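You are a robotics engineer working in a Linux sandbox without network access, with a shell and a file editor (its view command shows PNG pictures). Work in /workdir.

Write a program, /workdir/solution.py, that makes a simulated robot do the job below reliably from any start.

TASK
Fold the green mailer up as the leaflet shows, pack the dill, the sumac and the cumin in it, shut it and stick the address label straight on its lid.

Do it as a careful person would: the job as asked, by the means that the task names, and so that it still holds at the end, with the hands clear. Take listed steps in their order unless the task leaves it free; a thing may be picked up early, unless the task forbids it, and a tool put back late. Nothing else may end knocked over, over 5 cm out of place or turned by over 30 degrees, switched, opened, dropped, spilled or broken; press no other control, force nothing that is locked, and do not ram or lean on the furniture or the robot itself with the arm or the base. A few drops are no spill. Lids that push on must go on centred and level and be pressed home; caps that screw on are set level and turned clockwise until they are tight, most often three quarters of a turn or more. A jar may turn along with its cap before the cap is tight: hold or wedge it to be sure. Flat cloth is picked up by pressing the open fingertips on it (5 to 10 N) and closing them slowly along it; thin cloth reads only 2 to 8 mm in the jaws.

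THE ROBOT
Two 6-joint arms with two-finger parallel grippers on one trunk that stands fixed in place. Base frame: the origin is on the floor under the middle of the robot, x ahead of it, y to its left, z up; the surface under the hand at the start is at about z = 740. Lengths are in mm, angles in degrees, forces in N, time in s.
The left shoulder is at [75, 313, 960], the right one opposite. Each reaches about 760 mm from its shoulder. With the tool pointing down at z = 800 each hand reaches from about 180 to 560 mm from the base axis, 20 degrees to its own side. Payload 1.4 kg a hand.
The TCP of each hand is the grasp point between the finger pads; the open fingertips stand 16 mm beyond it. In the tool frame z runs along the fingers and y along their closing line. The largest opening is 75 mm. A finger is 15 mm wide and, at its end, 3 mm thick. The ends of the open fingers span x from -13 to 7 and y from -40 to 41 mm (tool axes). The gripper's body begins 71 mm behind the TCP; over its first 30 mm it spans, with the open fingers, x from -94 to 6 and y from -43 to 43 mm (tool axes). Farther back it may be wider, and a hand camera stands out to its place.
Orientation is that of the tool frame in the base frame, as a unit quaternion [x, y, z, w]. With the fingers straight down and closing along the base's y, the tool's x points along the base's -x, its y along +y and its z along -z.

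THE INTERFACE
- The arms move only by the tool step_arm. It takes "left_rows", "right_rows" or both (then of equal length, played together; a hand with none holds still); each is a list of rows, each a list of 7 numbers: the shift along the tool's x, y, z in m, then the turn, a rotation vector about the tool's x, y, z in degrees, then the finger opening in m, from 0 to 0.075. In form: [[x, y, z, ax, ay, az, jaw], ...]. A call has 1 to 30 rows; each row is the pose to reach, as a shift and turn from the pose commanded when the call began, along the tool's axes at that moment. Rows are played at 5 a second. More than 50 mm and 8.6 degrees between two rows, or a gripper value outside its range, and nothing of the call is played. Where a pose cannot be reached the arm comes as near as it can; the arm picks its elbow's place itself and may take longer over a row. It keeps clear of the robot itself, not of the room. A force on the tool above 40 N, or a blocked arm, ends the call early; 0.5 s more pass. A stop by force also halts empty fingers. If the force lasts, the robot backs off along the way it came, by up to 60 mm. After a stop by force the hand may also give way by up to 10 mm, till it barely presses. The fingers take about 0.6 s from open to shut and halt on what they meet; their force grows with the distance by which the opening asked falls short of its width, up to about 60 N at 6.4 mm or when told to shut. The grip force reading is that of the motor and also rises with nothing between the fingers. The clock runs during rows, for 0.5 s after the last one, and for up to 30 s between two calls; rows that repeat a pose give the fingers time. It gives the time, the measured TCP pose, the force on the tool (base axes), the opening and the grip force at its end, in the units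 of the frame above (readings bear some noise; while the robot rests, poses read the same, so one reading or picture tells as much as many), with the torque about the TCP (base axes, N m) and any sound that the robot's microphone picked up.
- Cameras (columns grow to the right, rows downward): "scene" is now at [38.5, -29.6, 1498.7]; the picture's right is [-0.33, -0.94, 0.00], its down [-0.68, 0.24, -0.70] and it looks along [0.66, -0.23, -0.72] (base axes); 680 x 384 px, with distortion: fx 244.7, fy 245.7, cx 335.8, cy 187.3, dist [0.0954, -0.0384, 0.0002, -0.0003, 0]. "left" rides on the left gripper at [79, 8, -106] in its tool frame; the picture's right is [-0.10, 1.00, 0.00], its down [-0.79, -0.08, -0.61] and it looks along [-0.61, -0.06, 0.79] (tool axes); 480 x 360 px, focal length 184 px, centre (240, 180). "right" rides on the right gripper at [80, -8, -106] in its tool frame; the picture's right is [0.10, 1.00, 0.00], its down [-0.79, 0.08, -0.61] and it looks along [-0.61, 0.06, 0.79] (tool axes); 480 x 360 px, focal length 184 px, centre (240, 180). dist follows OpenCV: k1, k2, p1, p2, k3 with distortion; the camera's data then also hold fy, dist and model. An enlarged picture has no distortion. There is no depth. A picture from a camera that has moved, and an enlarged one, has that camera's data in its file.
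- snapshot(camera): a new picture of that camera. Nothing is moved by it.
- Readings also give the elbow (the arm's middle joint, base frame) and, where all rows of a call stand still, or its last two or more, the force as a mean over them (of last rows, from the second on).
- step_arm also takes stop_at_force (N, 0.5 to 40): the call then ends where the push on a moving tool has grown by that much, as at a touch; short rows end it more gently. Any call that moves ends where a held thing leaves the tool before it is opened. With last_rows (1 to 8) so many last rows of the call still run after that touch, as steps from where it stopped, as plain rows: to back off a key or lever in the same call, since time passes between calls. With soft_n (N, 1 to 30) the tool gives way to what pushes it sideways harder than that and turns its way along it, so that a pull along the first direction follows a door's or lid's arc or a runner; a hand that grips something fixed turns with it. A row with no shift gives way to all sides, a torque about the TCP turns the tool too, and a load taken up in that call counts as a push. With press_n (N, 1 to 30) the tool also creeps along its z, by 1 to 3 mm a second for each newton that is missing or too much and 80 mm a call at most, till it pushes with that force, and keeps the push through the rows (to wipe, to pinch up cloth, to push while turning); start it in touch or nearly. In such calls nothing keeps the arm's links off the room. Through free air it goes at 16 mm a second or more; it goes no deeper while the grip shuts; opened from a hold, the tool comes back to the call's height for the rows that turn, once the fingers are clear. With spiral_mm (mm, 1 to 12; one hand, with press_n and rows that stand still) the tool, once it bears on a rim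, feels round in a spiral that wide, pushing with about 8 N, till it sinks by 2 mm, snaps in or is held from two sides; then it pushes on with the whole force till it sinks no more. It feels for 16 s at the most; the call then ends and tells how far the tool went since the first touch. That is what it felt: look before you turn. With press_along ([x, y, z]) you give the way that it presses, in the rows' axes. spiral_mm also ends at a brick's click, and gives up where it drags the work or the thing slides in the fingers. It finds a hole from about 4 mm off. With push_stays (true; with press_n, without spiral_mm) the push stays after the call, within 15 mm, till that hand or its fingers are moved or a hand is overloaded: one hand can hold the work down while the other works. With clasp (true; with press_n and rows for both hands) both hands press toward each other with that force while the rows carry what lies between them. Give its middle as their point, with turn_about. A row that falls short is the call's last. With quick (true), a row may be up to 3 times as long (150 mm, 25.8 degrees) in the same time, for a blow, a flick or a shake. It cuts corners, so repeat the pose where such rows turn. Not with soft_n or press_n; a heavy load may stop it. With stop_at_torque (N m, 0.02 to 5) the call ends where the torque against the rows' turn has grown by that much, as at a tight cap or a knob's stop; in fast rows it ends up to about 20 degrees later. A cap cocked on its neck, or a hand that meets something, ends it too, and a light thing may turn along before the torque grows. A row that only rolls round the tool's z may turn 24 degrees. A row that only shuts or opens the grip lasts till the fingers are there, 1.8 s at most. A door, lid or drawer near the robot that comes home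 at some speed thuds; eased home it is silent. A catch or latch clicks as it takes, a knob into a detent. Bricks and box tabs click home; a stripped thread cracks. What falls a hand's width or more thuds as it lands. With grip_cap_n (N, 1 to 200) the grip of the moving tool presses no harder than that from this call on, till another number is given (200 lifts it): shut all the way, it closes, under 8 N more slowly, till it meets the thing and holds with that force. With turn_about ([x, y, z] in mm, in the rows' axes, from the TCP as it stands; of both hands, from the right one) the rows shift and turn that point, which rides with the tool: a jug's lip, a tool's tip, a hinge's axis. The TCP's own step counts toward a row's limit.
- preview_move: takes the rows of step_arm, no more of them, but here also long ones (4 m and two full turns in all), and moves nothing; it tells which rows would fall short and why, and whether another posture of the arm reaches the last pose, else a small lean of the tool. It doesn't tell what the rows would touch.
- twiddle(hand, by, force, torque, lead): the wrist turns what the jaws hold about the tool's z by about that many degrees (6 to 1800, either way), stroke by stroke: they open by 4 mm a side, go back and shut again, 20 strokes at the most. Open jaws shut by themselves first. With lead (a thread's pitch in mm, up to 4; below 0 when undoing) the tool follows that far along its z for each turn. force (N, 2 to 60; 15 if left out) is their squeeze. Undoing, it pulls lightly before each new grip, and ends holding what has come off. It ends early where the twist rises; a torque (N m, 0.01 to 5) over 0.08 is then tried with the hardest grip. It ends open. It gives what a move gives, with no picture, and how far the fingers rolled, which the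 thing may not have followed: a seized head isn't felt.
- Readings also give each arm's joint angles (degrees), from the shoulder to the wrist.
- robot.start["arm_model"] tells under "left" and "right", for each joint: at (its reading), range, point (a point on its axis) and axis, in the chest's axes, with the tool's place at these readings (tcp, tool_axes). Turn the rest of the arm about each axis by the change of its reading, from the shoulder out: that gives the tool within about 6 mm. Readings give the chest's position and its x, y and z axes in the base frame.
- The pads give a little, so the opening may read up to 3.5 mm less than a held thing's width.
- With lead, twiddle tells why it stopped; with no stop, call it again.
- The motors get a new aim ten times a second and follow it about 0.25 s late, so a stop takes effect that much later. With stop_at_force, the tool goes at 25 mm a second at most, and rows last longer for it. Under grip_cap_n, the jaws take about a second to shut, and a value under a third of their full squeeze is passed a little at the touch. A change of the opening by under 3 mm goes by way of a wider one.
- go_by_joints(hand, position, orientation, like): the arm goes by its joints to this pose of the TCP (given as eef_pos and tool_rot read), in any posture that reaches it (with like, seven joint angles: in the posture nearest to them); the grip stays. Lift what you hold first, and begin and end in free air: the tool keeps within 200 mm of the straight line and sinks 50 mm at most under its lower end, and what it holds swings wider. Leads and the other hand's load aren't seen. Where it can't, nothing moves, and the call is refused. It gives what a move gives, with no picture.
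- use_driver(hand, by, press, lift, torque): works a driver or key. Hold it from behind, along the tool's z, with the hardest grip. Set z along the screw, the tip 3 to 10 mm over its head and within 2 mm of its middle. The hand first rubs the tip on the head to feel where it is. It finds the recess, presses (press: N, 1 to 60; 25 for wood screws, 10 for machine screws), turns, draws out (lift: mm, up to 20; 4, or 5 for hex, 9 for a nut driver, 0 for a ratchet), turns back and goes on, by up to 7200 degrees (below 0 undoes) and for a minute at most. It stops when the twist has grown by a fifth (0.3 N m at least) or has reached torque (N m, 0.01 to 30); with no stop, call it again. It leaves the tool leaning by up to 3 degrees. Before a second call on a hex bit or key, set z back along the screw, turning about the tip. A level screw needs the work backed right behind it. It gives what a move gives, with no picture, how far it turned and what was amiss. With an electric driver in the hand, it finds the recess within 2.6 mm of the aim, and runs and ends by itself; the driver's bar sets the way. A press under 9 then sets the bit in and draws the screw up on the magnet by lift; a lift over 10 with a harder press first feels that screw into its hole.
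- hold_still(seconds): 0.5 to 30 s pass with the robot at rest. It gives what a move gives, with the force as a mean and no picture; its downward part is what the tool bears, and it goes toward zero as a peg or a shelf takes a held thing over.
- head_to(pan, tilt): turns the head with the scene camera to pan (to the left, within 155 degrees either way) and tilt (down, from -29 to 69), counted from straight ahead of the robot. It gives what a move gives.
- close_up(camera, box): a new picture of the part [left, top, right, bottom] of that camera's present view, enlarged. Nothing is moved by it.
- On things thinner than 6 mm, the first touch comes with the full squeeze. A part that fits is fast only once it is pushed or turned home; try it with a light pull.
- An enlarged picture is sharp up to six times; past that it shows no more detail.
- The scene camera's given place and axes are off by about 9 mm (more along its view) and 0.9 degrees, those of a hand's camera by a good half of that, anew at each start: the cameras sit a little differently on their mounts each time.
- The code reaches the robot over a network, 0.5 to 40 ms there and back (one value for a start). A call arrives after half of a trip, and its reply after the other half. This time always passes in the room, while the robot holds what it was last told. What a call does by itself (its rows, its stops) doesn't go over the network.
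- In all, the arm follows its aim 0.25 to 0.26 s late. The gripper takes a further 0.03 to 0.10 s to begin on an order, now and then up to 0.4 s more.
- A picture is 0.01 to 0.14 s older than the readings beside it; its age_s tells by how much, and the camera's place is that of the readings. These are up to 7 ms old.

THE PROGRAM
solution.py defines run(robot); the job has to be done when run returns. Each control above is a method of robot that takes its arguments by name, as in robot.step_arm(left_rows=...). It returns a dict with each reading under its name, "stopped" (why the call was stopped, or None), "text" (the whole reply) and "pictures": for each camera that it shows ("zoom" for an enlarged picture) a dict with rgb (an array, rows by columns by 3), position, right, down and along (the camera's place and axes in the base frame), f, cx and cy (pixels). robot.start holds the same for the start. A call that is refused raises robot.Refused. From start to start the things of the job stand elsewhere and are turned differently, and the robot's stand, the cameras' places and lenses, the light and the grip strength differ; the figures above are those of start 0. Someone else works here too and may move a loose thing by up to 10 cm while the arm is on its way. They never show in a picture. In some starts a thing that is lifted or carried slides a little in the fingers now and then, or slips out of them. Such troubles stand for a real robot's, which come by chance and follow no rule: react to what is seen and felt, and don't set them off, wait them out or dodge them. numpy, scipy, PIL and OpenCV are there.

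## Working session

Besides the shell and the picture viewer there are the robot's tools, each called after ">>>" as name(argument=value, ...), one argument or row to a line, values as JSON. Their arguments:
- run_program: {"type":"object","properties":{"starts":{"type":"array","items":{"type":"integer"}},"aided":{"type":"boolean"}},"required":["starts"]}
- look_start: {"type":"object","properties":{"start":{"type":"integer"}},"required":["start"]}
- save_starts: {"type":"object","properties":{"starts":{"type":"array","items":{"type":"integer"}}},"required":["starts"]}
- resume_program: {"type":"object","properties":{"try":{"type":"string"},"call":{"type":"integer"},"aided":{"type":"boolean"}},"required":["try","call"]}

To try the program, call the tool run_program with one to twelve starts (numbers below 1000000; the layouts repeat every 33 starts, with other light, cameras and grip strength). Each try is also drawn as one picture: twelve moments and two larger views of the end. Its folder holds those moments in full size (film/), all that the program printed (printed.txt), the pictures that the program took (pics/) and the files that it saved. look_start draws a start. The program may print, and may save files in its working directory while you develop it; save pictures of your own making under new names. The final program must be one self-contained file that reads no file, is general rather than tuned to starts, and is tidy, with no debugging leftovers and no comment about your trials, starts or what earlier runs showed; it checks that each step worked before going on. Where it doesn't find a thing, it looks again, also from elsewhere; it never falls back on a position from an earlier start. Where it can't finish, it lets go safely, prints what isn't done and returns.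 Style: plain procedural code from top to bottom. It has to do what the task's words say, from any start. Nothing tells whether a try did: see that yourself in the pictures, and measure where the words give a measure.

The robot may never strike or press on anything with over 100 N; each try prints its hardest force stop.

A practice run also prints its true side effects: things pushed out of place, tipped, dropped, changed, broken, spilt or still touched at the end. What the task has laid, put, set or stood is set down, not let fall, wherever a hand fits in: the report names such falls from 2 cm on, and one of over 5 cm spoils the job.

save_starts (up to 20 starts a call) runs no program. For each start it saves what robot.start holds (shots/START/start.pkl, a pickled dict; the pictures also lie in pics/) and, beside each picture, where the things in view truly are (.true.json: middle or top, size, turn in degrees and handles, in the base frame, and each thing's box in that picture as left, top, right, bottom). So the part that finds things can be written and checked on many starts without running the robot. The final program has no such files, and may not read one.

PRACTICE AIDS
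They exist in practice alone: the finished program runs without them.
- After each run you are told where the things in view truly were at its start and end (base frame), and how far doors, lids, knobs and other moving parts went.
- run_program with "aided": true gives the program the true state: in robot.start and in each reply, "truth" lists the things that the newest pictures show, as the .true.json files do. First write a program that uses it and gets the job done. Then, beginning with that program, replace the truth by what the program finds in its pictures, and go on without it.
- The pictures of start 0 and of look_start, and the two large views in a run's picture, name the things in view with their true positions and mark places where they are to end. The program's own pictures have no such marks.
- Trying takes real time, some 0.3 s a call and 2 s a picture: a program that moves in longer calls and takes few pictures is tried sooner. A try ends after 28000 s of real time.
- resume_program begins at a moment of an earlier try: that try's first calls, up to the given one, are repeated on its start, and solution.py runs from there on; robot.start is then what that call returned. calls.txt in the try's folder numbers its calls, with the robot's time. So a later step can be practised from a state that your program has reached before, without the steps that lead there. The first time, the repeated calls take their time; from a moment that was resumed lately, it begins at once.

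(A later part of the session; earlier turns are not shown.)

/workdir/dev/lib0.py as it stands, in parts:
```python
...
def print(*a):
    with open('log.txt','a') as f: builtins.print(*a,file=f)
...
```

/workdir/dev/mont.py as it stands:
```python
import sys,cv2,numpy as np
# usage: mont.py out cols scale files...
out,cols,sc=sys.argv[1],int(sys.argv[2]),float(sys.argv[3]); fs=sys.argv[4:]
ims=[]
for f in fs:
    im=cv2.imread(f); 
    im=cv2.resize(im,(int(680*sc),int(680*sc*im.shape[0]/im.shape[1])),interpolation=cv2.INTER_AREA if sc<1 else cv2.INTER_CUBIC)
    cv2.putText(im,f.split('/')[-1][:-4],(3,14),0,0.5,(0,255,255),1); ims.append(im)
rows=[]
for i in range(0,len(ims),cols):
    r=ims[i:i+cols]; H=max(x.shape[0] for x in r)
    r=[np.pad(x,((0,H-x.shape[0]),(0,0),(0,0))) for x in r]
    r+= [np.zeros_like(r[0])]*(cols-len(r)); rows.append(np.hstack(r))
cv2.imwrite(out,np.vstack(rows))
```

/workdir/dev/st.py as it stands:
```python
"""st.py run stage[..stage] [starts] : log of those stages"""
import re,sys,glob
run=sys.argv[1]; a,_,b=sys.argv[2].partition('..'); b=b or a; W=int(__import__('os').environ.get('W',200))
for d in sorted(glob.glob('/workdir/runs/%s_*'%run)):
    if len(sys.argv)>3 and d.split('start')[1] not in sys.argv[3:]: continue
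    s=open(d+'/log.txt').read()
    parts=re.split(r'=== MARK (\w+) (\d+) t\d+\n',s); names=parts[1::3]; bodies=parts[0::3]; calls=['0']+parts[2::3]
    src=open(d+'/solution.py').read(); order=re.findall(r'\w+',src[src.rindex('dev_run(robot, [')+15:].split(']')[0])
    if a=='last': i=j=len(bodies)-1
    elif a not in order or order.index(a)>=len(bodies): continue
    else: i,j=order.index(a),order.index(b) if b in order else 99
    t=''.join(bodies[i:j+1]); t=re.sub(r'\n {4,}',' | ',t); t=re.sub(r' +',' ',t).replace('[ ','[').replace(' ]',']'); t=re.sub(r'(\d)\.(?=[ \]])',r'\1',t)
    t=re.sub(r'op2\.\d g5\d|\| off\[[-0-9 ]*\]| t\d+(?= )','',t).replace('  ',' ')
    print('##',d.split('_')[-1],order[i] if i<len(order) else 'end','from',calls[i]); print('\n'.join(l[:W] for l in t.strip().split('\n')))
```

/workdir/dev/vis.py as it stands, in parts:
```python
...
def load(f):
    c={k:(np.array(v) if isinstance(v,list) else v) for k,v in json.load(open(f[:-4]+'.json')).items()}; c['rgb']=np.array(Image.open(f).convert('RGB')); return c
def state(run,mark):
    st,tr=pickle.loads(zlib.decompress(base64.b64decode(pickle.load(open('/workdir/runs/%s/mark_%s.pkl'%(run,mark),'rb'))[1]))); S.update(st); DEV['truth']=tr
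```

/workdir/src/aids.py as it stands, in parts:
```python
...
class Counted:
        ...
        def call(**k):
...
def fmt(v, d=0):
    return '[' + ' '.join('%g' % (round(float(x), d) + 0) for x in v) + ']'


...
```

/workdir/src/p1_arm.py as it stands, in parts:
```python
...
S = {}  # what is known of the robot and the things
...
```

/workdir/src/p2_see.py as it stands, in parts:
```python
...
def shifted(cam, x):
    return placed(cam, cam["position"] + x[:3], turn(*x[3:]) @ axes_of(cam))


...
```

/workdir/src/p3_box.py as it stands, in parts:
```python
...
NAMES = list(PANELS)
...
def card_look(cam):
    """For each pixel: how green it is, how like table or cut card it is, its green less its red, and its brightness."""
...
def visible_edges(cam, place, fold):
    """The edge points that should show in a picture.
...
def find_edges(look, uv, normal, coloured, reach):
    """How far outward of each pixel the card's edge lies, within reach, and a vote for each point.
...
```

View /tmp/a.png

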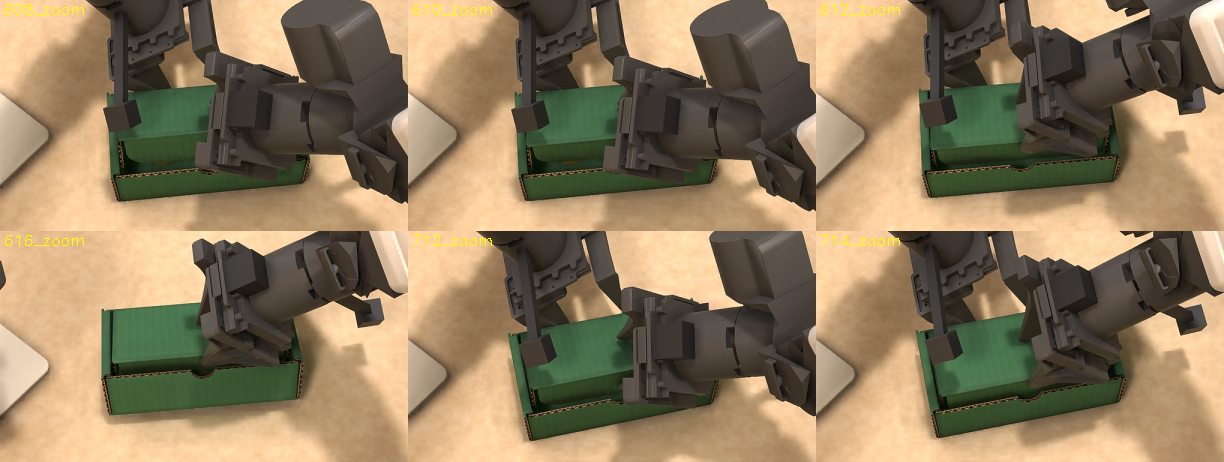

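```bash
cd /workdir; W=230 python3 dev/st.py 062 survey..crease_back 0 | grep -v UNREACH | cut -c1-230
```

```text
## start0 survey from 0
frame [483.5 14.4 -79.2] true [472 -2 -79] head [10.3 14.3 -15.5 -0.6 0.2 -0.4] edge 327.9 0.2 | dill [624 238 748] 0.83 e[-2 -2 0] | sumac [586 314 748] 0.68 e[-2 -2 0] | cumin [548 389 748] 0.75 e[-2 -3 0] | label [264 672 -90 7
left 12 1.2 2.3 [2.7 2.1 -1.1]
right 11 1.3 2.0 [-10.6 5.3 2.2]
edge [327.9 0] goal [358 15 -90.2]
dragged [17.2 -1.9 1.9]
dragged [1.7 -0.9 0.2]
#81 off L[-122 -3 64] e[-1 0 0] F[0 0 -2] R[118 -11 64] e[0 0 0] F[0 0 -3] | box[359 15 -90]
#86 tipped R[26 -52 -5] e[1 1 0] F[0 0 4] z11 tilt20
#91 pinned L[-67 200 20] e[1 2 -3] F[-1 -2 -1] R[84 9 1] e[7 -7 -6] F[0 1 16] | row=2 bw=8 lid=5 box[355 11 -93] off[1 -2 1] z3 tilt1
#93 peak L[-52 26 151] e[0 1 -3] F[0 4 0] R[85 9 0] e[8 -7 -6] F[-1 1 18] | bw=95 lid=8 off[2 -2 0] 
#97 raised L[-159 172 93] e[-1 -3 2] F[1 -7 1] R[187 -4 117] e[3 0 0] F[-1 -2 -2] | row=1 bw=50 lid=1 box[351 7 -95]
dragged [-11.1 -3.4 -2.5]
dragged [-3.4 -1 -0.5]
dragged [-3.4 -1.1 -0.5]
dragged [-3.2 -1 -0.5] | look#110 150/0 back:45/50
#110 off L[-126 16 63] e[-1 0 -1] F[0 0 -1] R[125 19 65] e[2 0 1] F[0 0 -2] | box[377 15 -91]
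#113 pressed L[-24 126 4] e[1 -2 -1] F[-2 -3 6] | bw=47 box[394 15 -91] off[-1 17 -1] z35 tilt48 z35 tilt48
#117 gripped L[-24 126 4] e[1 -2 -1] F[-1 0 6] R[36 -32 86] e[-4 4 1] F[1 -2 4] op2.1 g60 | fw=10 bw=44 off[-1 15 -1] z34 tilt45 z34 tilt45
#120 down R[37 -49 24] e[-3 1 -1] F[2 -1 4] op2.1 g60 | fw=78 bw=46 box[381 15 -91] off[-1 4 -1]
#122 over R[37 -35 24] e[-3 3 0] F[-1 -1 12] op2.1 g61 | fw=109 off[-1 3 -1] | look#126 138/18 front:75/61 back:39/46 front:75/61
#126 let R[42 -60 68] e[-2 1 1] F[0 0 -3] op60.1 g0 | fw=61 box[374 14 -90] | look#130 122/3 front:122/61 back:41/46
#131 pinned L[-39 16 1] e[-4 -1 -4] F[-1 0 15] R[30 -51 50] e[0 -1 0] F[0 0 3]
#133 creased L[-39 16 1] e[-4 -1 -4] F[0 0 14] R[29 -2 33] e[-1 15 3] F[2 -2 0] r[4 0 -1] | look#137 179/24 front:79/57 back:34/46 front:79/57
#137 let L[-184 -4 114] e[0 0 -1] F[0 0 -2] R[151 -51 129] e[1 -2 0] F[-2 3 0] | fw=57 | look#139 188/24 front:79/57 back:32/46
#141 held L[-51 193 42] e[1 -2 -2] F[0 2 -1] R[176 18 1] e[0 2 -2] F[0 2 24] op20.2 g0
#143 peak L[-51 -76 94] e[1 0 -1] F[-1 0 3] R[176 18 1] e[0 2 -2] F[-1 1 25] op20.2 g0 | rbe=-4 lid=11 | look#147 178/27 front:80/57 back:66/46 back:66/46
#147 let L[-189 -48 110] e[2 0 0] F[-1 2 1] R[187 -53 111] e[3 -3 1] F[-1 4 -1] op20.2 g0 | rbe=-1 lid=1
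TROUBLE #147 crease_back the back crease stands at only 66 degrees
#159 held L[-53 130 129] e[-1 0 -1] F[0 5 -2] R[175 18 1] e[-1 2 -2] F[0 0 24] op19.6 g0 | bw=80
#161 peak L[-52 -76 94] e[0 -1 -1] F[-2 1 2] R[175 18 1] e[-1 2 -2] F[0 1 25] op19.6 g0 | rbe=-4 lid=11 | look#165 175/29 front:76/57 back:69/80 back:69/80
#165 let L[-187 -46 111] e[3 1 1] F[0 3 0] R[187 -52 111] e[2 -4 1] F[-1 3 -1] op19.6 g0 | rbe=-1 off[-1 2 0]
TROUBLE #165 crease_back the back crease stands at only 69 degrees 
#177 held L[-52 129 129] e[0 -1 -2] F[0 3 -1] R[176 18 1] e[0 2 -2] F[0 -1 24] op19.9 g0 | lid=1
#179 peak L[-51 -75 94] e[1 0 -1] F[-1 0 2] R[176 18 1] e[0 2 -2] F[-1 -1 25] op19.9 g0 | rbe=-4 lid=11 | look#183 151/22 front:70/57 back:72/80 lid:2/11 back:72/80
#183 let L[-188 -49 111] e[2 2 1] F[0 2 1] R[187 -53 111] e[2 -3 1] F[0 3 0] op19.9 g0 | rbe=-1
```

```bash
cd /workdir; cat src/p3_box.py
```

```text
# ---------------------------------------------------------------- the mailer's panels

# The right half of the flat blank. For each panel: the panel that it hangs on, the x or y of its crease,
# the angles that the crease can take, and the panel's corners.
MIDDLE_PANELS = {
    "base": (None, 46.5, (0, 56), [(93, -46.5), (93, 46.5)]),
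    "front": ("base", -46.5, (-10, 136), [(0, -87.5), (5.5, -89), (9.5, -93), (11, -98.5), (89.5, -98.5), (89.5, -46.5)]),
    "back": ("base", 46.5, (-6, 110), [(89.5, 46.5), (89.5, 99)]),
    "lid": ("back", 99, (-15, 94), [(81.7, 99), (81.7, 188)]),
    "tuck": ("lid", 188, (-10, 120), [(77, 188), (77, 213), (75.3, 221.5), (70.7, 228.3), (64, 232.8), (56, 234.5)])}
SIDE_PANELS = {
    "front ear": ("front", 89.5, (-20, 130), [(89.5, -96.5), (106, -96), (131, -81), (131, -52.5), (127.5, -49), (89.5, -49)]),
    "back ear": ("back", 89.5, (-20, 130), [(89.5, 49), (127.5, 49), (131, 52.5), (131, 81.5), (106, 96.5), (89.5, 96.7)]),
    "outer": ("base", 93, (0, 92), [(93, -47.7), (145.7, -47.7), (145.7, 47.7), (93, 47.7)]),
    "top": ("outer", 145.7, (0, 92), [(145.7, -43.5), (152.8, -43.2), (152.8, 43.2), (145.7, 43.5)]),
    "inner": ("top", 152.8, (0, 110), [(152.8, -43.2), (202.5, -40.5), (202.5, 40.5), (152.8, 43.2)]),
    "wing": ("lid", 81.7, (-45, 120), [(81.7, 101), (94, 104.5), (100, 108), (112, 119), (125, 139), (125, 166), (81.7, 181)])}


def all_panels():
    panels = {}
    for name, (parent, y, span, half) in MIDDLE_PANELS.items():
        axis = (-1, 0, 0) if name in ("base", "front") else (1, 0, 0)
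        corners = half + [(-x, y) for x, y in half[::-1] if x]
        panels[name] = dict(parent=parent, hinge=(0, y), axis=axis, span=span, corners=corners)
    for hand, side in SIDE.items():
        for name, (parent, x, span, corners) in SIDE_PANELS.items():
            panels[f"{hand} {name}"] = dict(parent=parent if parent in panels else f"{hand} {parent}", hinge=(side * x, 0),
                                            axis=(0, -side, 0), span=span, corners=[(side * x, y) for x, y in corners[::side]])
    for name, p in panels.items():
        p.update(hinge=np.r_[p["hinge"], CARD / 2], axis=np.array(p["axis"], float), corners=np.insert(p["corners"], 2, 0.0, 1),
                 line=[name] + (panels[p["parent"]]["line"] if p["parent"] else []))
    return panels


PANELS = all_panels()
NAMES = list(PANELS)


def panel(fold, name):
    """Shift and turn that take a panel from the flat blank to where these crease angles put it.

    The base's angle is by how much the whole mailer is tipped back.
    """
    p, R = np.zeros(3), np.eye(3)
    for part in PANELS[name]["line"][::-1]:
        if fold.get(part, 0):
            Q, o = turn(*PANELS[part]["axis"] * fold[part]), PANELS[part]["hinge"]
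            p, R = p + R @ (o - Q @ o), R @ Q
    return p, R


def on(fold, name, P):
    p, R = panel(fold, name)
    return p + np.asarray(P, float) @ R.T


def panel_map():
    """The flat blank at 4 pixels a mm from (-210, -110) on, with each panel's number plus one."""
    image = np.zeros((1400, 1680), np.uint8)
    for k, name in enumerate(NAMES):
        cv2.fillPoly(image, [np.round((PANELS[name]["corners"][:, :2] + [210, 110]) * 4).astype(np.int32)], k + 1)
    return image


PANEL_MAP = panel_map()


def panel_at(P):
    """The number of the panel at these points of the flat blank, or -1."""
    index = np.clip((P[..., :2] + [210, 110]) * 4 + 0.5, 0, [1679, 1399]).astype(int)
    return PANEL_MAP[index[..., 1], index[..., 0]].astype(int) - 1


def panel_edges():
    """Points along all panels' edges in the flat blank, their outward normals and their panels' numbers."""
    rows = []
    for k, name in enumerate(NAMES):
        corners = PANELS[name]["corners"]
        for a, b in zip(corners, np.roll(corners, -1, 0)):
            count = round(np.linalg.norm(b - a) / 7)
            rows += [(a + (b - a) * (i + 0.5) / count, cross(unit(b - a), UP), k) for i in range(count)]
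    return [np.array(column) for column in zip(*rows)]


EDGE, OUTWARD, OWNER = panel_edges()
IS_CUT = panel_at(EDGE + 0.7 * OUTWARD) < 0
HANGS_ON = np.array([[part in PANELS[name]["line"] for name in NAMES] for part in NAMES])


# ---------------------------------------------------------------- finding the mailer in any state

def card_look(cam):
    """For each pixel: how green it is, how like table or cut card it is, its green less its red, and its brightness."""
    rgb = cv2.GaussianBlur(cam["rgb"].astype(np.float32), (0, 0), 0.7)
    table, card, warm, bright = S["colours"]
    green = (greenness(rgb) - table) / (card - table) > 0.62
    brown = (warmth(rgb) > 0.62 * warm) & (rgb[..., 0] > 0.38 * bright) & ~green
    brown = cv2.dilate(brown.astype(np.uint8), np.ones((5, 5))) & ~green
    return np.dstack([green, brown, rgb[..., 1] - rgb[..., 0], np.log(rgb[..., 1] + 8)]).astype(np.float32)


def panel_poses(place, fold):
    """The shifts and turns of all panels in the base frame."""
    poses = {None: frame(place)}
    for name, part in PANELS.items():
        (p, R), Q = poses[part["parent"]], turn(*part["axis"] * fold.get(name, 0))
        poses[name] = p + R @ (part["hinge"] - Q @ part["hinge"]), R @ Q
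    return [np.array(column) for column in zip(*(poses[name] for name in NAMES))]


def visible_edges(cam, place, fold):
    """The edge points that should show in a picture.

    Gives their panels, their places and pixels, the edge's normals in the picture, and whether the edge should
    show by its colour (against the table, or as a cut) or only by the shade behind it.
    """
    shifts, turns = panel_poses(place, fold)
    eye = np.einsum("kji,kj->ki", turns, cam["position"] - shifts)
    flat = EDGE + OUTWARD * 0.8 * ~IS_CUT[:, None] + UP * CARD * (eye[OWNER, 2:] > CARD / 2)
    P = shifts[OWNER] + np.einsum("nij,nj->ni", turns[OWNER], flat)
    out, along = (np.einsum("nij,nj->ni", turns[OWNER], v) for v in (OUTWARD, np.cross(UP, OUTWARD)))
    ray = P - cam["position"]
    view = ray / np.linalg.norm(ray, axis=1)[:, None]
    side = np.cross(view, along)
    across = np.linalg.norm(side, axis=1)
    side *= (np.sign((side * out).sum(1)) / (across + 1e-9))[:, None]
    rays = np.einsum("kji,snj->ksni", turns, ray + np.array([-0.4, -2.5, 3.0])[:, None, None] * side, optimize=True)
    far = (CARD / 2 - eye[:, 2, None, None]) / (rays[..., 2] + 1e-9)
    hit = panel_at(eye[:, None, None] + far[..., None] * rays) == np.arange(len(NAMES))[:, None, None]
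    hidden = (hit[:, 0] & (far[:, 0] < 0.998) & (np.arange(len(NAMES))[:, None] != OWNER)).any(0)
    coloured = ~hit[:, 2].any(0) | IS_CUT & ((out * view).sum(1) < -0.55)
    shaded = IS_CUT & ((out * view).sum(1) > -0.1) & ~(hit[:, 2] & (far[:, 2] < 1.02)).any(0)
    uv = project(cam, P)
    normal = project(cam, P + side) - uv
    keep = ~hidden & hit[:, 1].any(0) & (coloured | shaded) & (across > 0.35)
    keep &= (uv > 5).all(1) & (uv < np.array(cam["rgb"].shape[1::-1]) - 5).all(1)
    return OWNER[keep], P[keep], uv[keep], (normal / np.linalg.norm(normal, axis=1)[:, None])[keep], coloured[keep]


def find_edges(look, uv, normal, coloured, reach):
    """How far outward of each pixel the card's edge lies, within reach, and a vote for each point.

    The vote is 1 where an edge was found, -1 where there plainly is none, and 0 where something hides it.
    """
    s = np.arange(-reach - 3, reach + 3.1, 0.5)
    green, brown, tint, light = np.moveaxis(sample(look, uv[:, None] + s[None, :, None] * normal[:, None]), 2, 0)
    by_colour = (tint[:, 4:-8] - tint[:, 8:-4]) * (green[:, 1:-11] > 0.5) * (brown[:, 11:-1] > 0.5)
    by_shade = 30 * (light[:, 4:-8] - light[:, 8:-4]) * (green[:, 1:-11] > 0.5) * (green[:, 11:-1] > 0.5)
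    step = np.where(coloured[:, None], by_colour, by_shade)
    peak = (step > 6) & (step >= cv2.dilate(step, np.ones((1, 7))))
    offset = s[6:-6][np.where(peak, np.abs(s[6:-6]), 99).argmin(1)]
    near = np.abs(s) <= 5
    plain = coloured & ((green[:, near].mean(1) > 0.9) | (brown[:, near].mean(1) > 0.9))
    return offset, np.where(peak.any(1), 1, -1 * plain)


def votes_for(cam, look, place, fold, reach=2):
    owner, _, uv, normal, coloured = visible_edges(cam, place, fold)
    return owner, find_edges(look, uv, normal, coloured, reach)[1] if len(owner) else owner


def fit_mailer(cam, look, place, fold, reaches):
    """Moves the mailer's place and crease angles a little, so that its edges lie on those in the picture."""
    spread = np.array([30, 30, 15] + [S["play"][name] for name in NAMES])
    x = guess = np.r_[place, [fold.get(name, 0) for name in NAMES]]
    for reach in reaches:
        place, fold = x[:3], dict(zip(NAMES, x[3:]))
        owner, P, uv, normal, coloured = visible_edges(cam, place, fold)
        if len(owner) < 10:
            break
        offset, vote = find_edges(look, uv, normal, coloured, reach)
        shifts, turns = panel_poses(place, fold)
        ways = [np.tile(e, (len(P), 1)) for e in np.eye(3)[:2]] + [np.cross(UP, P - frame(place)[0]) / 57.3]
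        ways += [np.cross(R @ part["axis"], P - p - R @ part["hinge"]) / 57.3 * HANGS_ON[k, owner, None]
                 for k, (part, p, R) in enumerate(zip(PANELS.values(), shifts, turns))]
        J = ((project(cam, P + np.array(ways)) - uv) * normal).sum(2).T
        change = np.zeros(len(x))
        for scale in max(0.8, reach / 4) * np.array([3, 2, 1, 1]):
            weight = (vote > 0) / (scale ** 2 + (offset - J @ change) ** 2) ** 2 * scale ** 2 / 4
            change = np.linalg.solve(J.T * weight @ J + np.diag(spread ** -2.0), J.T @ (weight * offset) + (guess - x) / spread ** 2)
        x = x + change
    return x[:3], dict(zip(NAMES, x[3:]))


def match_mailer(cam, look, place, fold):
    """The place at which the mailer's shadow shape covers the most green and the least table in the picture."""
    scale = 5 * cam["f"] / np.linalg.norm(to_world([0, 0, 0], place) - cam["position"])
    evidence = cv2.resize(look[..., 0] - look[..., 1], None, fx=1 / scale, fy=1 / scale, interpolation=cv2.INTER_AREA)
    evidence, best = cv2.copyMakeBorder(evidence, *[60] * 4, cv2.BORDER_CONSTANT), (-np.inf,)
    for yaw in place[2] + np.arange(-30, 31, 5):
        middle, shape = project(cam, to_world([0, 0, 0], place)), np.zeros((121, 121), np.float32)
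        for part, p, R in zip(PANELS.values(), *panel_poses([*place[:2], yaw], fold)):
            corners = (project(cam, p + part["corners"] @ R.T) - middle) / scale + 60
            cv2.fillPoly(shape, [np.round(corners * 16).astype(np.int32)], 1, shift=4)
        shape = cv2.erode(shape, np.ones((2, 2)))
        _, score, _, pixel = cv2.minMaxLoc(cv2.matchTemplate(evidence, shape, cv2.TM_CCORR))
        best = max(best, (score, yaw, pixel))
    goal = np.array(best[2]) * scale
    return np.r_[least_squares(lambda x: project(cam, [*x, TABLE]) - goal, place[:2], x_scale=100).x, best[1]]


def bent(fold, name, angle):
    """The fold with one crease at another angle. Tipping the base leaves the back wall as it stands."""
    more = {"back": fold["back"] + angle - fold["base"]} if name == "base" else {}
    return {**fold, **more, name: angle}


def track_mailer(cam, look, place, fold):
    """Fits the mailer, and tries other angles for each crease whose panels the picture contradicts."""
    place, fold = fit_mailer(cam, look, place, fold, (16, 8, 4, 3))
    for k, name in 2 * list(enumerate(NAMES)):
        owner, vote = votes_for(cam, look, place, fold)
        own = vote[~HANGS_ON[NAMES.index("back"), owner] if name == "base" else HANGS_ON[k, owner]]
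        if S["play"][name] < 2 or (own < 0).sum() < max(3, 0.2 * (own != 0).sum()):
            continue
        angles = np.arange(*PANELS[name]["span"], 2 if name in ("base", "back", "lid") else 4)
        scores = [votes_for(cam, look, place, bent(fold, name, a), 4)[1].sum() - abs(a - fold[name]) / 50 for a in angles]
        other_fit = fit_mailer(cam, look, place, bent(fold, name, angles[np.argmax(scores)]), (10, 5, 3))
        if votes_for(cam, look, *other_fit)[1].sum() > vote.sum() + 2:
            place, fold = other_fit
    vote = votes_for(cam, look, place, fold)[1]
    return vote.sum(), (vote < 0).sum(), place, fold


def see_mailer(cam, place, fold):
    """The mailer's place and fold in a picture, near those guesses or wherever else it fits better."""
    look = card_look(cam)
    best = track_mailer(cam, look, place, fold)
    elsewhere = match_mailer(cam, look, best[2], best[3])
    if (np.abs(elsewhere - best[2]) > [7, 7, 5]).any() or best[1] > 0.15 * best[0]:
        best = max(best, track_mailer(cam, look, match_mailer(cam, look, place, fold), fold), key=lambda fit: fit[0])
    return best


def zoom_on_mailer(fold):
    corners = np.vstack([p + part["corners"] @ R.T for part, p, R in zip(PANELS.values(), *panel_poses(S["box"], fold))])
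    middle, cam = (corners.min(0) + corners.max(0)) / 2, shifted(S["wide"], S["head"])
    extent = np.abs(project(cam, corners) - project(cam, middle)).max(0) * [0.6, 1]
    return scene_zoom(middle, max(115, 1.1 * extent.max() * np.linalg.norm(middle - cam["position"]) / cam["f"] + 20))


def locate(expected=None):
    """Finds the mailer from the head, with the angles of its three long creases.

    For creases that have just been bent, it tries both the expected angles and those they had before.
    """
    expected, last = expected or {}, S["box"]
    free = ["front", "back", "lid", *expected]
    S["play"] = {name: 6 if name in free else 0.3 if name == "base" else 1.2 for name in NAMES}
    for _ in range(4):
        guess = {**S["fold"], **expected}
        zoom = zoom_on_mailer(guess)
        fit = see_mailer(zoom, S["box"], guess)
        if guess != S["fold"]:
            unbent = see_mailer(zoom, S["box"], S["fold"])
            fit = unbent if unbent[0] > fit[0] + 5 else fit
        score, against, place, fold = fit
        note_look(score, against, place, fold, free)
        if score > max(35, 2 * against):
            moved, S["box"] = np.linalg.norm(place[:2] - S["box"][:2]), place
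            if moved < 35:
                S["fold"].update({name: fold[name] for name in free})
                return
        else:
            cam = scene_view()
            S["box"] = match_mailer(cam, card_look(cam), S["box"], guess)
    S["box"] = last
    raise Trouble("the mailer was not found")


def need(name, angle):
    if S["fold"][name] < angle:
        raise Trouble(f"the {name} crease stands at only {S['fold'][name]:.0f} degrees")


def approach(**paths):
    """Travels toward the mailer, and makes sure that it still lies where it was seen."""
    travel(**paths)
    place, fold = S["box"], dict(S["fold"])
    locate()
    if (np.abs(S["box"] - place) > [9, 9, 5]).any():
        raise Trouble("the mailer has moved")
    S["box"], S["fold"] = place, fold
```

```bash
cd /workdir; cat dev/vis.py; cat dev/tm.py; cat dev/index.py; grep "label \[" runs/062_start*/log.txt | head -20
```

```text
exec(open('/workdir/dev/chk.py').read())
import json
from PIL import Image
def load(f):
    c={k:(np.array(v) if isinstance(v,list) else v) for k,v in json.load(open(f[:-4]+'.json')).items()}; c['rgb']=np.array(Image.open(f).convert('RGB')); return c
def state(run,mark):
    st,tr=pickle.loads(zlib.decompress(base64.b64decode(pickle.load(open('/workdir/runs/%s/mark_%s.pkl'%(run,mark),'rb'))[1]))); S.update(st); DEV['truth']=tr
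"""offline test of see_mailer"""
exec(open('/workdir/dev/vis.py').read())
import time,os
cv2.setNumThreads(1)
CASES=pickle.load(open('/workdir/dev/cases.pkl','rb'))
_col={}
def setup(c):
    if c['run'] not in _col:
        state(c['run'],'survey'); z=sorted(glob.glob('/workdir/runs/%s/pics/*zoom.png'%c['run']))[0]
        note_colours(shifted(load(z),S['head'])); _col[c['run']]=S['colours']
    S.update(colours=_col[c['run']],head=c['head'],cal=c['cal'],model=c['model'],mount=c['mount'])
    return shifted(load(c['pic']),c['head'])
def prior(c):
    fold={n:c['before'][1].get(n,0) for n in NAMES}; free=['front','back','lid']; st,tag,T=c['stage'],c['tag'],c['fold']
    for n in NAMES:
        if 'ear' in n or 'wing' in n: fold[n]=87 if T.get(n,0)>45 else 0
    fold['tuck']=88 if T['lid']>80 else 71 if T.get('tuck',0)>30 else 0
    if T['lid']>80: fold['lid']=91
    for h in HANDS:
        o,t=T.get(h+' outer',0),T.get(h+' top',0)
        for n,v in zip(('outer','top','inner'),(0,0,0) if o<45 else (88,5,5) if t<40 else (89.5,81,98)): fold[h+' '+n]=v
    if tag=='raise_lid': fold['back']=16 if T['back']<25 else 50
    if tag=='raise_front': fold['front']=60; free+=['base']
    if tag=='crease_front': fold['front']=78
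    if tag=='crease_back': fold['back']=79
    if tag=='hold_ears' and T['back']>85: fold['back']=89
    if tag=='fold_ear': free+=[n for n in NAMES if 'ear' in n and fold[n] and c['before'][1].get(n,0)<45]
    if tag=='fold_wing': free+=[n for n in NAMES if 'wing' in n and fold[n]]
    if tag in('fold_tuck','lower_lid') and fold['tuck']: free+=['tuck']
    if tag=='lower_lid': fold['lid']=44
    S['play']={n:6 if n in free else .3 if n=='base' else 1.2 for n in NAMES}
    return c['before'][0],fold
def draw(cam,place,fold):
    look=card_look(cam); o,P,uv,n,col=visible_edges(cam,place,fold); off,v=find_edges(look,uv,n,col,2)
    im=cv2.resize(cam['rgb'][...,::-1],None,fx=1.5,fy=1.5,interpolation=cv2.INTER_CUBIC)
    for p,k,cc in zip(uv*1.5,v,col): cv2.circle(im,(int(p[0]),int(p[1])),2,{1:(0,255,0) if cc else (255,255,0),0:(255,0,255),-1:(0,0,255)}[k],-1)
    return im
def one(i):
    c=CASES[i]; cam=setup(c); place,fold=prior(c); t=time.process_time()
    r=see_mailer(cam,place,fold)
    return i,r,time.process_time()-t
def usable(c): return c['before'] is not None and c['pic'] and c['pic'].endswith('zoom.png') and c['tag']!='see' and c['z']<40 and c['z']>-1 and not (c['tilt']>3 and c['stage'] not in('raise_lid','raise_front'))
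def report(res,lim=(3.5,3,2),show=25):
    bad=[];by={}
    for i,(sc,neg,place,fold),t in res:
        c=CASES[i]; e=place-c['box']; ea={n:fold[n]-v for n,v in c['fold'].items() if n in c['fresh'] and (prior(c) and S['play'][n]>2)}
        by.setdefault(c['stage'],[]).append((e,ea,t,sc,neg))
        big={n:(round(fold[n]),round(c['fold'][n])) for n,v in ea.items() if abs(v)>(3 if n in('back','lid') else 4.5 if n in('front','tuck') else 8) and 'top' not in n and 'inner' not in n}
        if (np.abs(e)>lim).any() or big or sc<25 or neg>.3*sc: bad.append('%d %s %s/%s sc%d/%d e%s tilt%.0f/%.0f %s'%(i,c['run'].replace('_start','_'),c['stage'],c['tag'],sc,neg,fmt(e),fold['base'],c['tilt'],big))
    for st,L in by.items():
        E=np.array([l[0] for l in L]); med=lambda n:np.median([l[1][n] for l in L if n in l[1]] or [0])
        print('%-14s n%d t%.1f sc%d..%d neg%d med%s p90%s'%(st,len(L),np.mean([l[2] for l in L]),min(l[3] for l in L),np.median([l[3] for l in L]),np.median([l[4] for l in L]),fmt(np.median(E,0),1),fmt(np.percentile(np.abs(E),90,0),1)),*['%s%+.1f'%(n[0],med(n)) for n in('front','back','lid','tuck')])
    print(len(bad),'bad of',len(res)); print('\n'.join(bad[::max(1,len(bad)//show)][:show+5]))
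if __name__=='__main__':
    import multiprocessing as mp
    pat=sys.argv[1]; idx=[i for i,c in enumerate(CASES) if usable(c) and re.search(pat,c['run']+' '+c['stage'])][::int(sys.argv[2]) if len(sys.argv)>2 else 1]
    with mp.Pool(2) as p: res=p.map(one,idx,8)
    pickle.dump(res,open('/tmp/tm.pkl','wb')); report(res)
"""builds dev/cases.pkl: one record for each collected look"""
exec(open('/workdir/dev/vis.py').read())
import os,re
out=[]
for d in sorted(glob.glob('/workdir/runs/0[5-9]*_start*')):
    run=os.path.basename(d)
    if int(run[:3])<58 or not os.path.exists(d+'/mark_calibrate_arms.pkl'): continue
    state(run,'calibrate_arms')
    calls=[(int(l.split()[0]),l.split()[3]) for l in open(d+'/calls.txt') if l.split()[0].isdigit()]
    pics=sorted(glob.glob(d+'/pics/*.png'))
    snaps=[p for p in pics if not p.endswith('zoom.png') and not os.path.basename(p).startswith('000')]; zooms=[p for p in pics if p.endswith('zoom.png')]
    cs=[n for n,k in calls if k=='snapshot']; cz=[n for n,k in calls if k=='close_up']
    if len(cs)!=len(snaps) or len(cz)!=len(zooms): print('mismatch',run,len(cs),len(snaps),len(cz),len(zooms)); continue
    M=dict(zip(cs,snaps)); M.update(zip(cz,zooms))
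    marks=sorted((pickle.load(open(f,'rb'))[0],os.path.basename(f)[5:-4]) for f in glob.glob(d+'/mark_*.pkl'))
    for f in sorted(glob.glob(d+'/c_*.pkl')):
        c=pickle.load(open(f,'rb')); n=c['call']; DEV['truth']=c['truth']
        stage=next((m for k,m in marks if k>=n),'last')
        m=c['truth']['green mailer']
        out.append(dict(run=run,call=n,tag=c['tag'],stage=stage,before=c['before'],pic=M.get(n),prev=M.get(n-1),q=c['q'],jaw=c['jaw'],aim=c['aim'],
            box=true_place(),fold={LONG[k]:v for k,v in true_angles().items()},fresh={LONG.get(short(k),k) for k in c['fresh']},tilt=m['tilt'],z=m['centre'][2]-741,
            head=S['head'],cal=S['cal'],model=S['model'],mount=S['mount'],edge=S['edge'],
            things={k:dict(v,mine=mine(np.array(v['centre'],float))) for k,v in c['truth'].items() if 'now' not in v and 'centre' in v},dyaw=S['dev_frame'][1][2]-S['dev_frame'][0][2]))
pickle.dump(out,open('/workdir/dev/cases.pkl','wb')); print(len(out))
runs/062_start0/log.txt:     label [264 672 -90 75] 0.00 e[-199 1101]
runs/062_start0/log.txt:     label [264 672 -90 75] 0.00 e[-199 1101]
runs/062_start0/log.txt:     label [465 -425 -58 75] 0.98 e[3 4]
runs/062_start13/log.txt:     label [862 488 -90 75] 0.25 e[251 870]
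runs/062_start13/log.txt:     label [862 488 -90 75] 0.25 e[251 870]
runs/062_start13/log.txt:     label [862 488 -90 75] 0.25 e[251 870]
runs/062_start2/log.txt:     label [442 -252 -96 75] 1.00 e[-1 2]
runs/062_start20/log.txt:     label [444 -340 -93 75] 1.00 e[0 3]
runs/062_start20/log.txt:     label [444 -340 -93 75] 1.00 e[0 3]
runs/062_start20/log.txt:label [ 444.2 -340.3  -92.8   75. ] 0 50
runs/062_start20/log.txt:     label [369 32 83] yaw -3.0 tilt 1 z [75 90] 
runs/062_start20/log.txt:     label [369 33 124] yaw -3.0 tilt 43 z [100 148] 
runs/062_start20/log.txt:     label [57 5 109] yaw 59.0 tilt 30 z [91 127] 
runs/062_start20/log.txt:     label [18 10 88] yaw 0.0 tilt 43 z [65 112] 
runs/062_start20/log.txt:     label [19 3 63] yaw 1.0 tilt 2 z [55 71] 
runs/062_start20/log.txt:     label [19 3 63] yaw 1.0 tilt 3 z [54 71] 
runs/062_start20/log.txt:     label [20 0 55] yaw 1.0 tilt 1 z [54 56] 
runs/062_start20/log.txt:     label [19 2 54] yaw 0.0 tilt 3 z [52 56] 
runs/062_start22/log.txt:     label [341 -434 -98 75] 1.00 e[3 4]
runs/062_start22/log.txt:     label [341 -434 -98 75] 1.00 e[3 4]
```

```bash
cd /workdir; sed -n 55,135p src/p2_see.py; cat > dev/lk.py <<'EOF'
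"""lk.py RUN START cols call... : overlay of the logged looks (first at or after each call)"""
exec(open('/workdir/dev/vis.py').read())
import os
def draw(cam,place,fold):
    look=card_look(cam); o,P,uv,n,col=visible_edges(cam,place,fold); off,v=find_edges(look,uv,n,col,2)
    im=cv2.resize(cam['rgb'][...,::-1],None,fx=1.5,fy=1.5,interpolation=cv2.INTER_CUBIC)
    for p,k,cc in zip(uv*1.5,v,col): cv2.circle(im,(int(p[0]),int(p[1])),2,{1:(0,255,0) if cc else (255,255,0),0:(255,0,255),-1:(0,0,255)}[k],-1)
    return im
def zooms(run):
    d='/workdir/runs/%s/'%run
    calls=[int(l.split()[0]) for l in open(d+'calls.txt') if 'close_up' in l]
    return dict(zip(calls,sorted(glob.glob(d+'pics/*_zoom.png'),key=lambda f:int(os.path.basename(f).split('_')[0]))))
def look(run,call):
    state(run,'survey'); d='/workdir/runs/%s/'%run
    f=next(f for f in sorted(glob.glob(d+'l_*.pkl')) if int(f[-8:-4])>=call); L=pickle.load(open(f,'rb'))
    S['play']={n:6 if n in L['free'] else .3 if n=='base' else 1.2 for n in NAMES}
    return shifted(load(zooms(run)[L['call']]),S['head']),L
if __name__=='__main__':
    run='%s_start%s'%(sys.argv[1],sys.argv[2]); cols=int(sys.argv[3]); ims=[]
    for c in sys.argv[4:]:
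        cam,L=look(run,int(c)); ims.append(cv2.resize(draw(cam,L['place'],L['seen']),(1400//cols,790//cols),interpolation=cv2.INTER_AREA))
        print(L['call'],fmt(L['place']),{k:round(v) for k,v in L['seen'].items() if abs(v)>3})
    ims+=[ims[0]*0]*(-len(ims)%cols); cv2.imwrite('/tmp/a.png',np.vstack([np.hstack(ims[i:i+cols]) for i in range(0,len(ims),cols)]))
EOF
python3 dev/lk.py 062 0 2 110 126 130 147
```

```text
def on_hand(hand, cam, q, cal=None):
    """The hand's camera where the calibration puts it."""
    cal = S["cal"][hand] if cal is None else cal
    p, R = true_chain(hand, q, cal)[:2]
    offset, axes = S["mount"][hand]
    return placed(cam, p + R @ (offset + cal[12:15]), R @ turn(*cal[15:18]) @ axes)


def from_above(cam, z, scale):
    """The picture laid flat at height z: rows run along x and columns along y, from (100, -700) on."""
    x, y = np.meshgrid(np.arange(100, 900, scale), np.arange(-700, 700, scale), indexing="ij")
    return sample(cam["rgb"], project(cam, np.stack([x, y, np.full_like(x, z)], -1).astype(float))).astype(np.float32)


def greenness(rgb):
    return (rgb[..., 1] - rgb[..., 0]) / (rgb[..., 1] + rgb[..., 0] + 10)


def warmth(rgb):
    return (rgb[..., 0] - rgb[..., 2]) / (rgb[..., 0] + rgb[..., 2] + 10)


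def note_colours(cam):
    """Notes how green the table and the card look in this light, and how warm and how bright the table."""
    P, N = blank_outline()
    table, card = (sample(cam["rgb"].astype(np.float32), project(cam, to_world(P + d * N))[None]) for d in (10, -8))
    S["colours"] = np.median(greenness(table)), np.median(greenness(card)), np.median(warmth(table)), np.median(table[..., 0])


def across_rim(cam, image, P, N, s):
    """Samples the image across a rim, at s pixels outward from its points P, whose outward normals are N.

    Gives the points' pixels, the rim's normals in the picture, the samples and which points are in view.
    """
    uv = project(cam, P)
    along = project(cam, P + np.cross(UP, N)) - uv
    normal = along[:, ::-1] * [1, -1] / (np.linalg.norm(along, axis=1)[:, None] + 1e-9)
    normal *= np.sign(((project(cam, P + N) - uv) * normal).sum(1))[:, None]
    seen = (uv > 6).all(1) & (uv < np.array(image.shape[1::-1]) - 6).all(1) & ((P - cam["position"]) @ cam["along"] > 30)
    return uv, normal, sample(image, uv[:, None] + s[None, :, None] * normal[:, None]), seen


def fit_rim(cam, image, rim, x, spread, reaches):
    """Fits x, so that the points of rim(x) lie where the image, scaled from 0 to 1, falls off outward.

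    Gives x and the share of the rim that agrees.
    """
    x = guess = np.array(x, float)
    for reach in reaches:
        s = np.arange(-reach - 2, reach + 2.1, 0.5)
        uv, normal, profile, seen = across_rim(cam, image, *rim(x), s)
        fall = cv2.blur(profile[:, :-6] - profile[:, 6:], (3, 1))
        best = (fall * (1 - 0.5 * np.abs(s[3:-3]) / (reach + 1))).argmax(1)
        ok = seen & (fall[np.arange(len(uv)), best] > 0.2)
        if ok.sum() < 10:
            return x, 0
        found = uv + s[3:-3][best, None] * normal

        def misfit(x):
            return ((project(cam, rim(x)[0]) - found) * normal).sum(1)[ok]

        x = least_squares(lambda x: np.r_[misfit(x), (x - guess) / spread / 2], x, loss="cauchy", f_scale=max(0.5, reach / 6)).x
    return x, (np.abs(misfit(x)) < 1.2).sum() / len(uv)


def rectangle(width, depth, count=12):
    """Points along the rim of a rectangle and their outward normals."""
    t, half = np.linspace(-0.92, 0.92, count)[:, None], np.array([width, depth, 0]) / 2
    sides = np.array([(1, 0, 0), (0, 1, 0), (-1, 0, 0), (0, -1, 0)], float)
    return np.vstack([(n + t * cross(UP, n)) * half for n in sides]), np.repeat(sides, count, 0)


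def best_match(mask, polygon, yaws, border, scale=4):
    """Where a flat shape fits the mask best, as (x, y, yaw), and how well; a border around it should be empty."""
    half = int(np.linalg.norm(polygon, axis=1).max() + border) // scale + 2
    mask, best = cv2.copyMakeBorder(mask.astype(np.float32), *[half] * 4, cv2.BORDER_CONSTANT), (None, -np.inf)
    for yaw in yaws:
        shape = np.zeros((2 * half + 1, 2 * half + 1), np.float32)
        corners = (polygon @ turn(0, 0, yaw).T)[:, 1::-1] / scale + half
        cv2.fillPoly(shape, [np.round(corners * 16).astype(np.int32)], 1, shift=4)
110 [377 14 -91] {'back': 45}
126 [374 13 -91] {'base': -5, 'front': 75, 'back': 39}
130 [373 14 -91] {'front': 122, 'back': 41}
147 [373 13 -90] {'base': -10, 'front': 80, 'back': 66, 'lid': 5}
```

View /tmp/a.png

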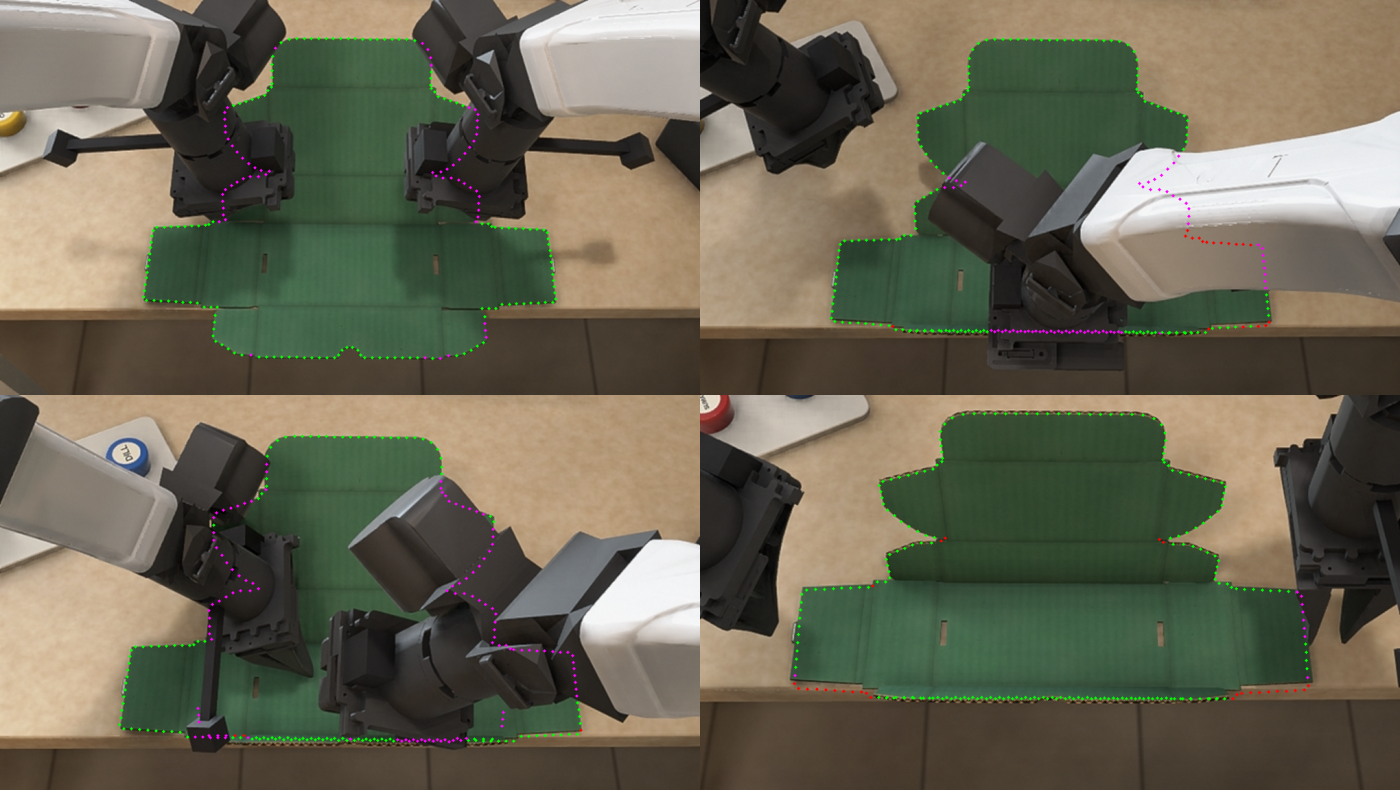

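```bash
cd /workdir; sed -n 135,142p src/p2_see.py; python3 dev/mont.py /tmp/a.png 2 1 runs/062_start13/pics/015_scene.png runs/062_start13/pics/021_scene.png runs/062_start29/pics/015_scene.png runs/062_start0/pics/015_scene.png
```

```text
        cv2.fillPoly(shape, [np.round(corners * 16).astype(np.int32)], 1, shift=4)
        weights = (2 * shape - cv2.dilate(shape, np.ones((2 * border // scale + 1,) * 2))) / shape.sum()
        _, share, _, (column, row) = cv2.minMaxLoc(cv2.matchTemplate(mask, weights, cv2.TM_CCORR))
        if share > best[1]:
            best = np.array([100.0 + scale * row, -700 + scale * column, yaw]), share
    return best
```

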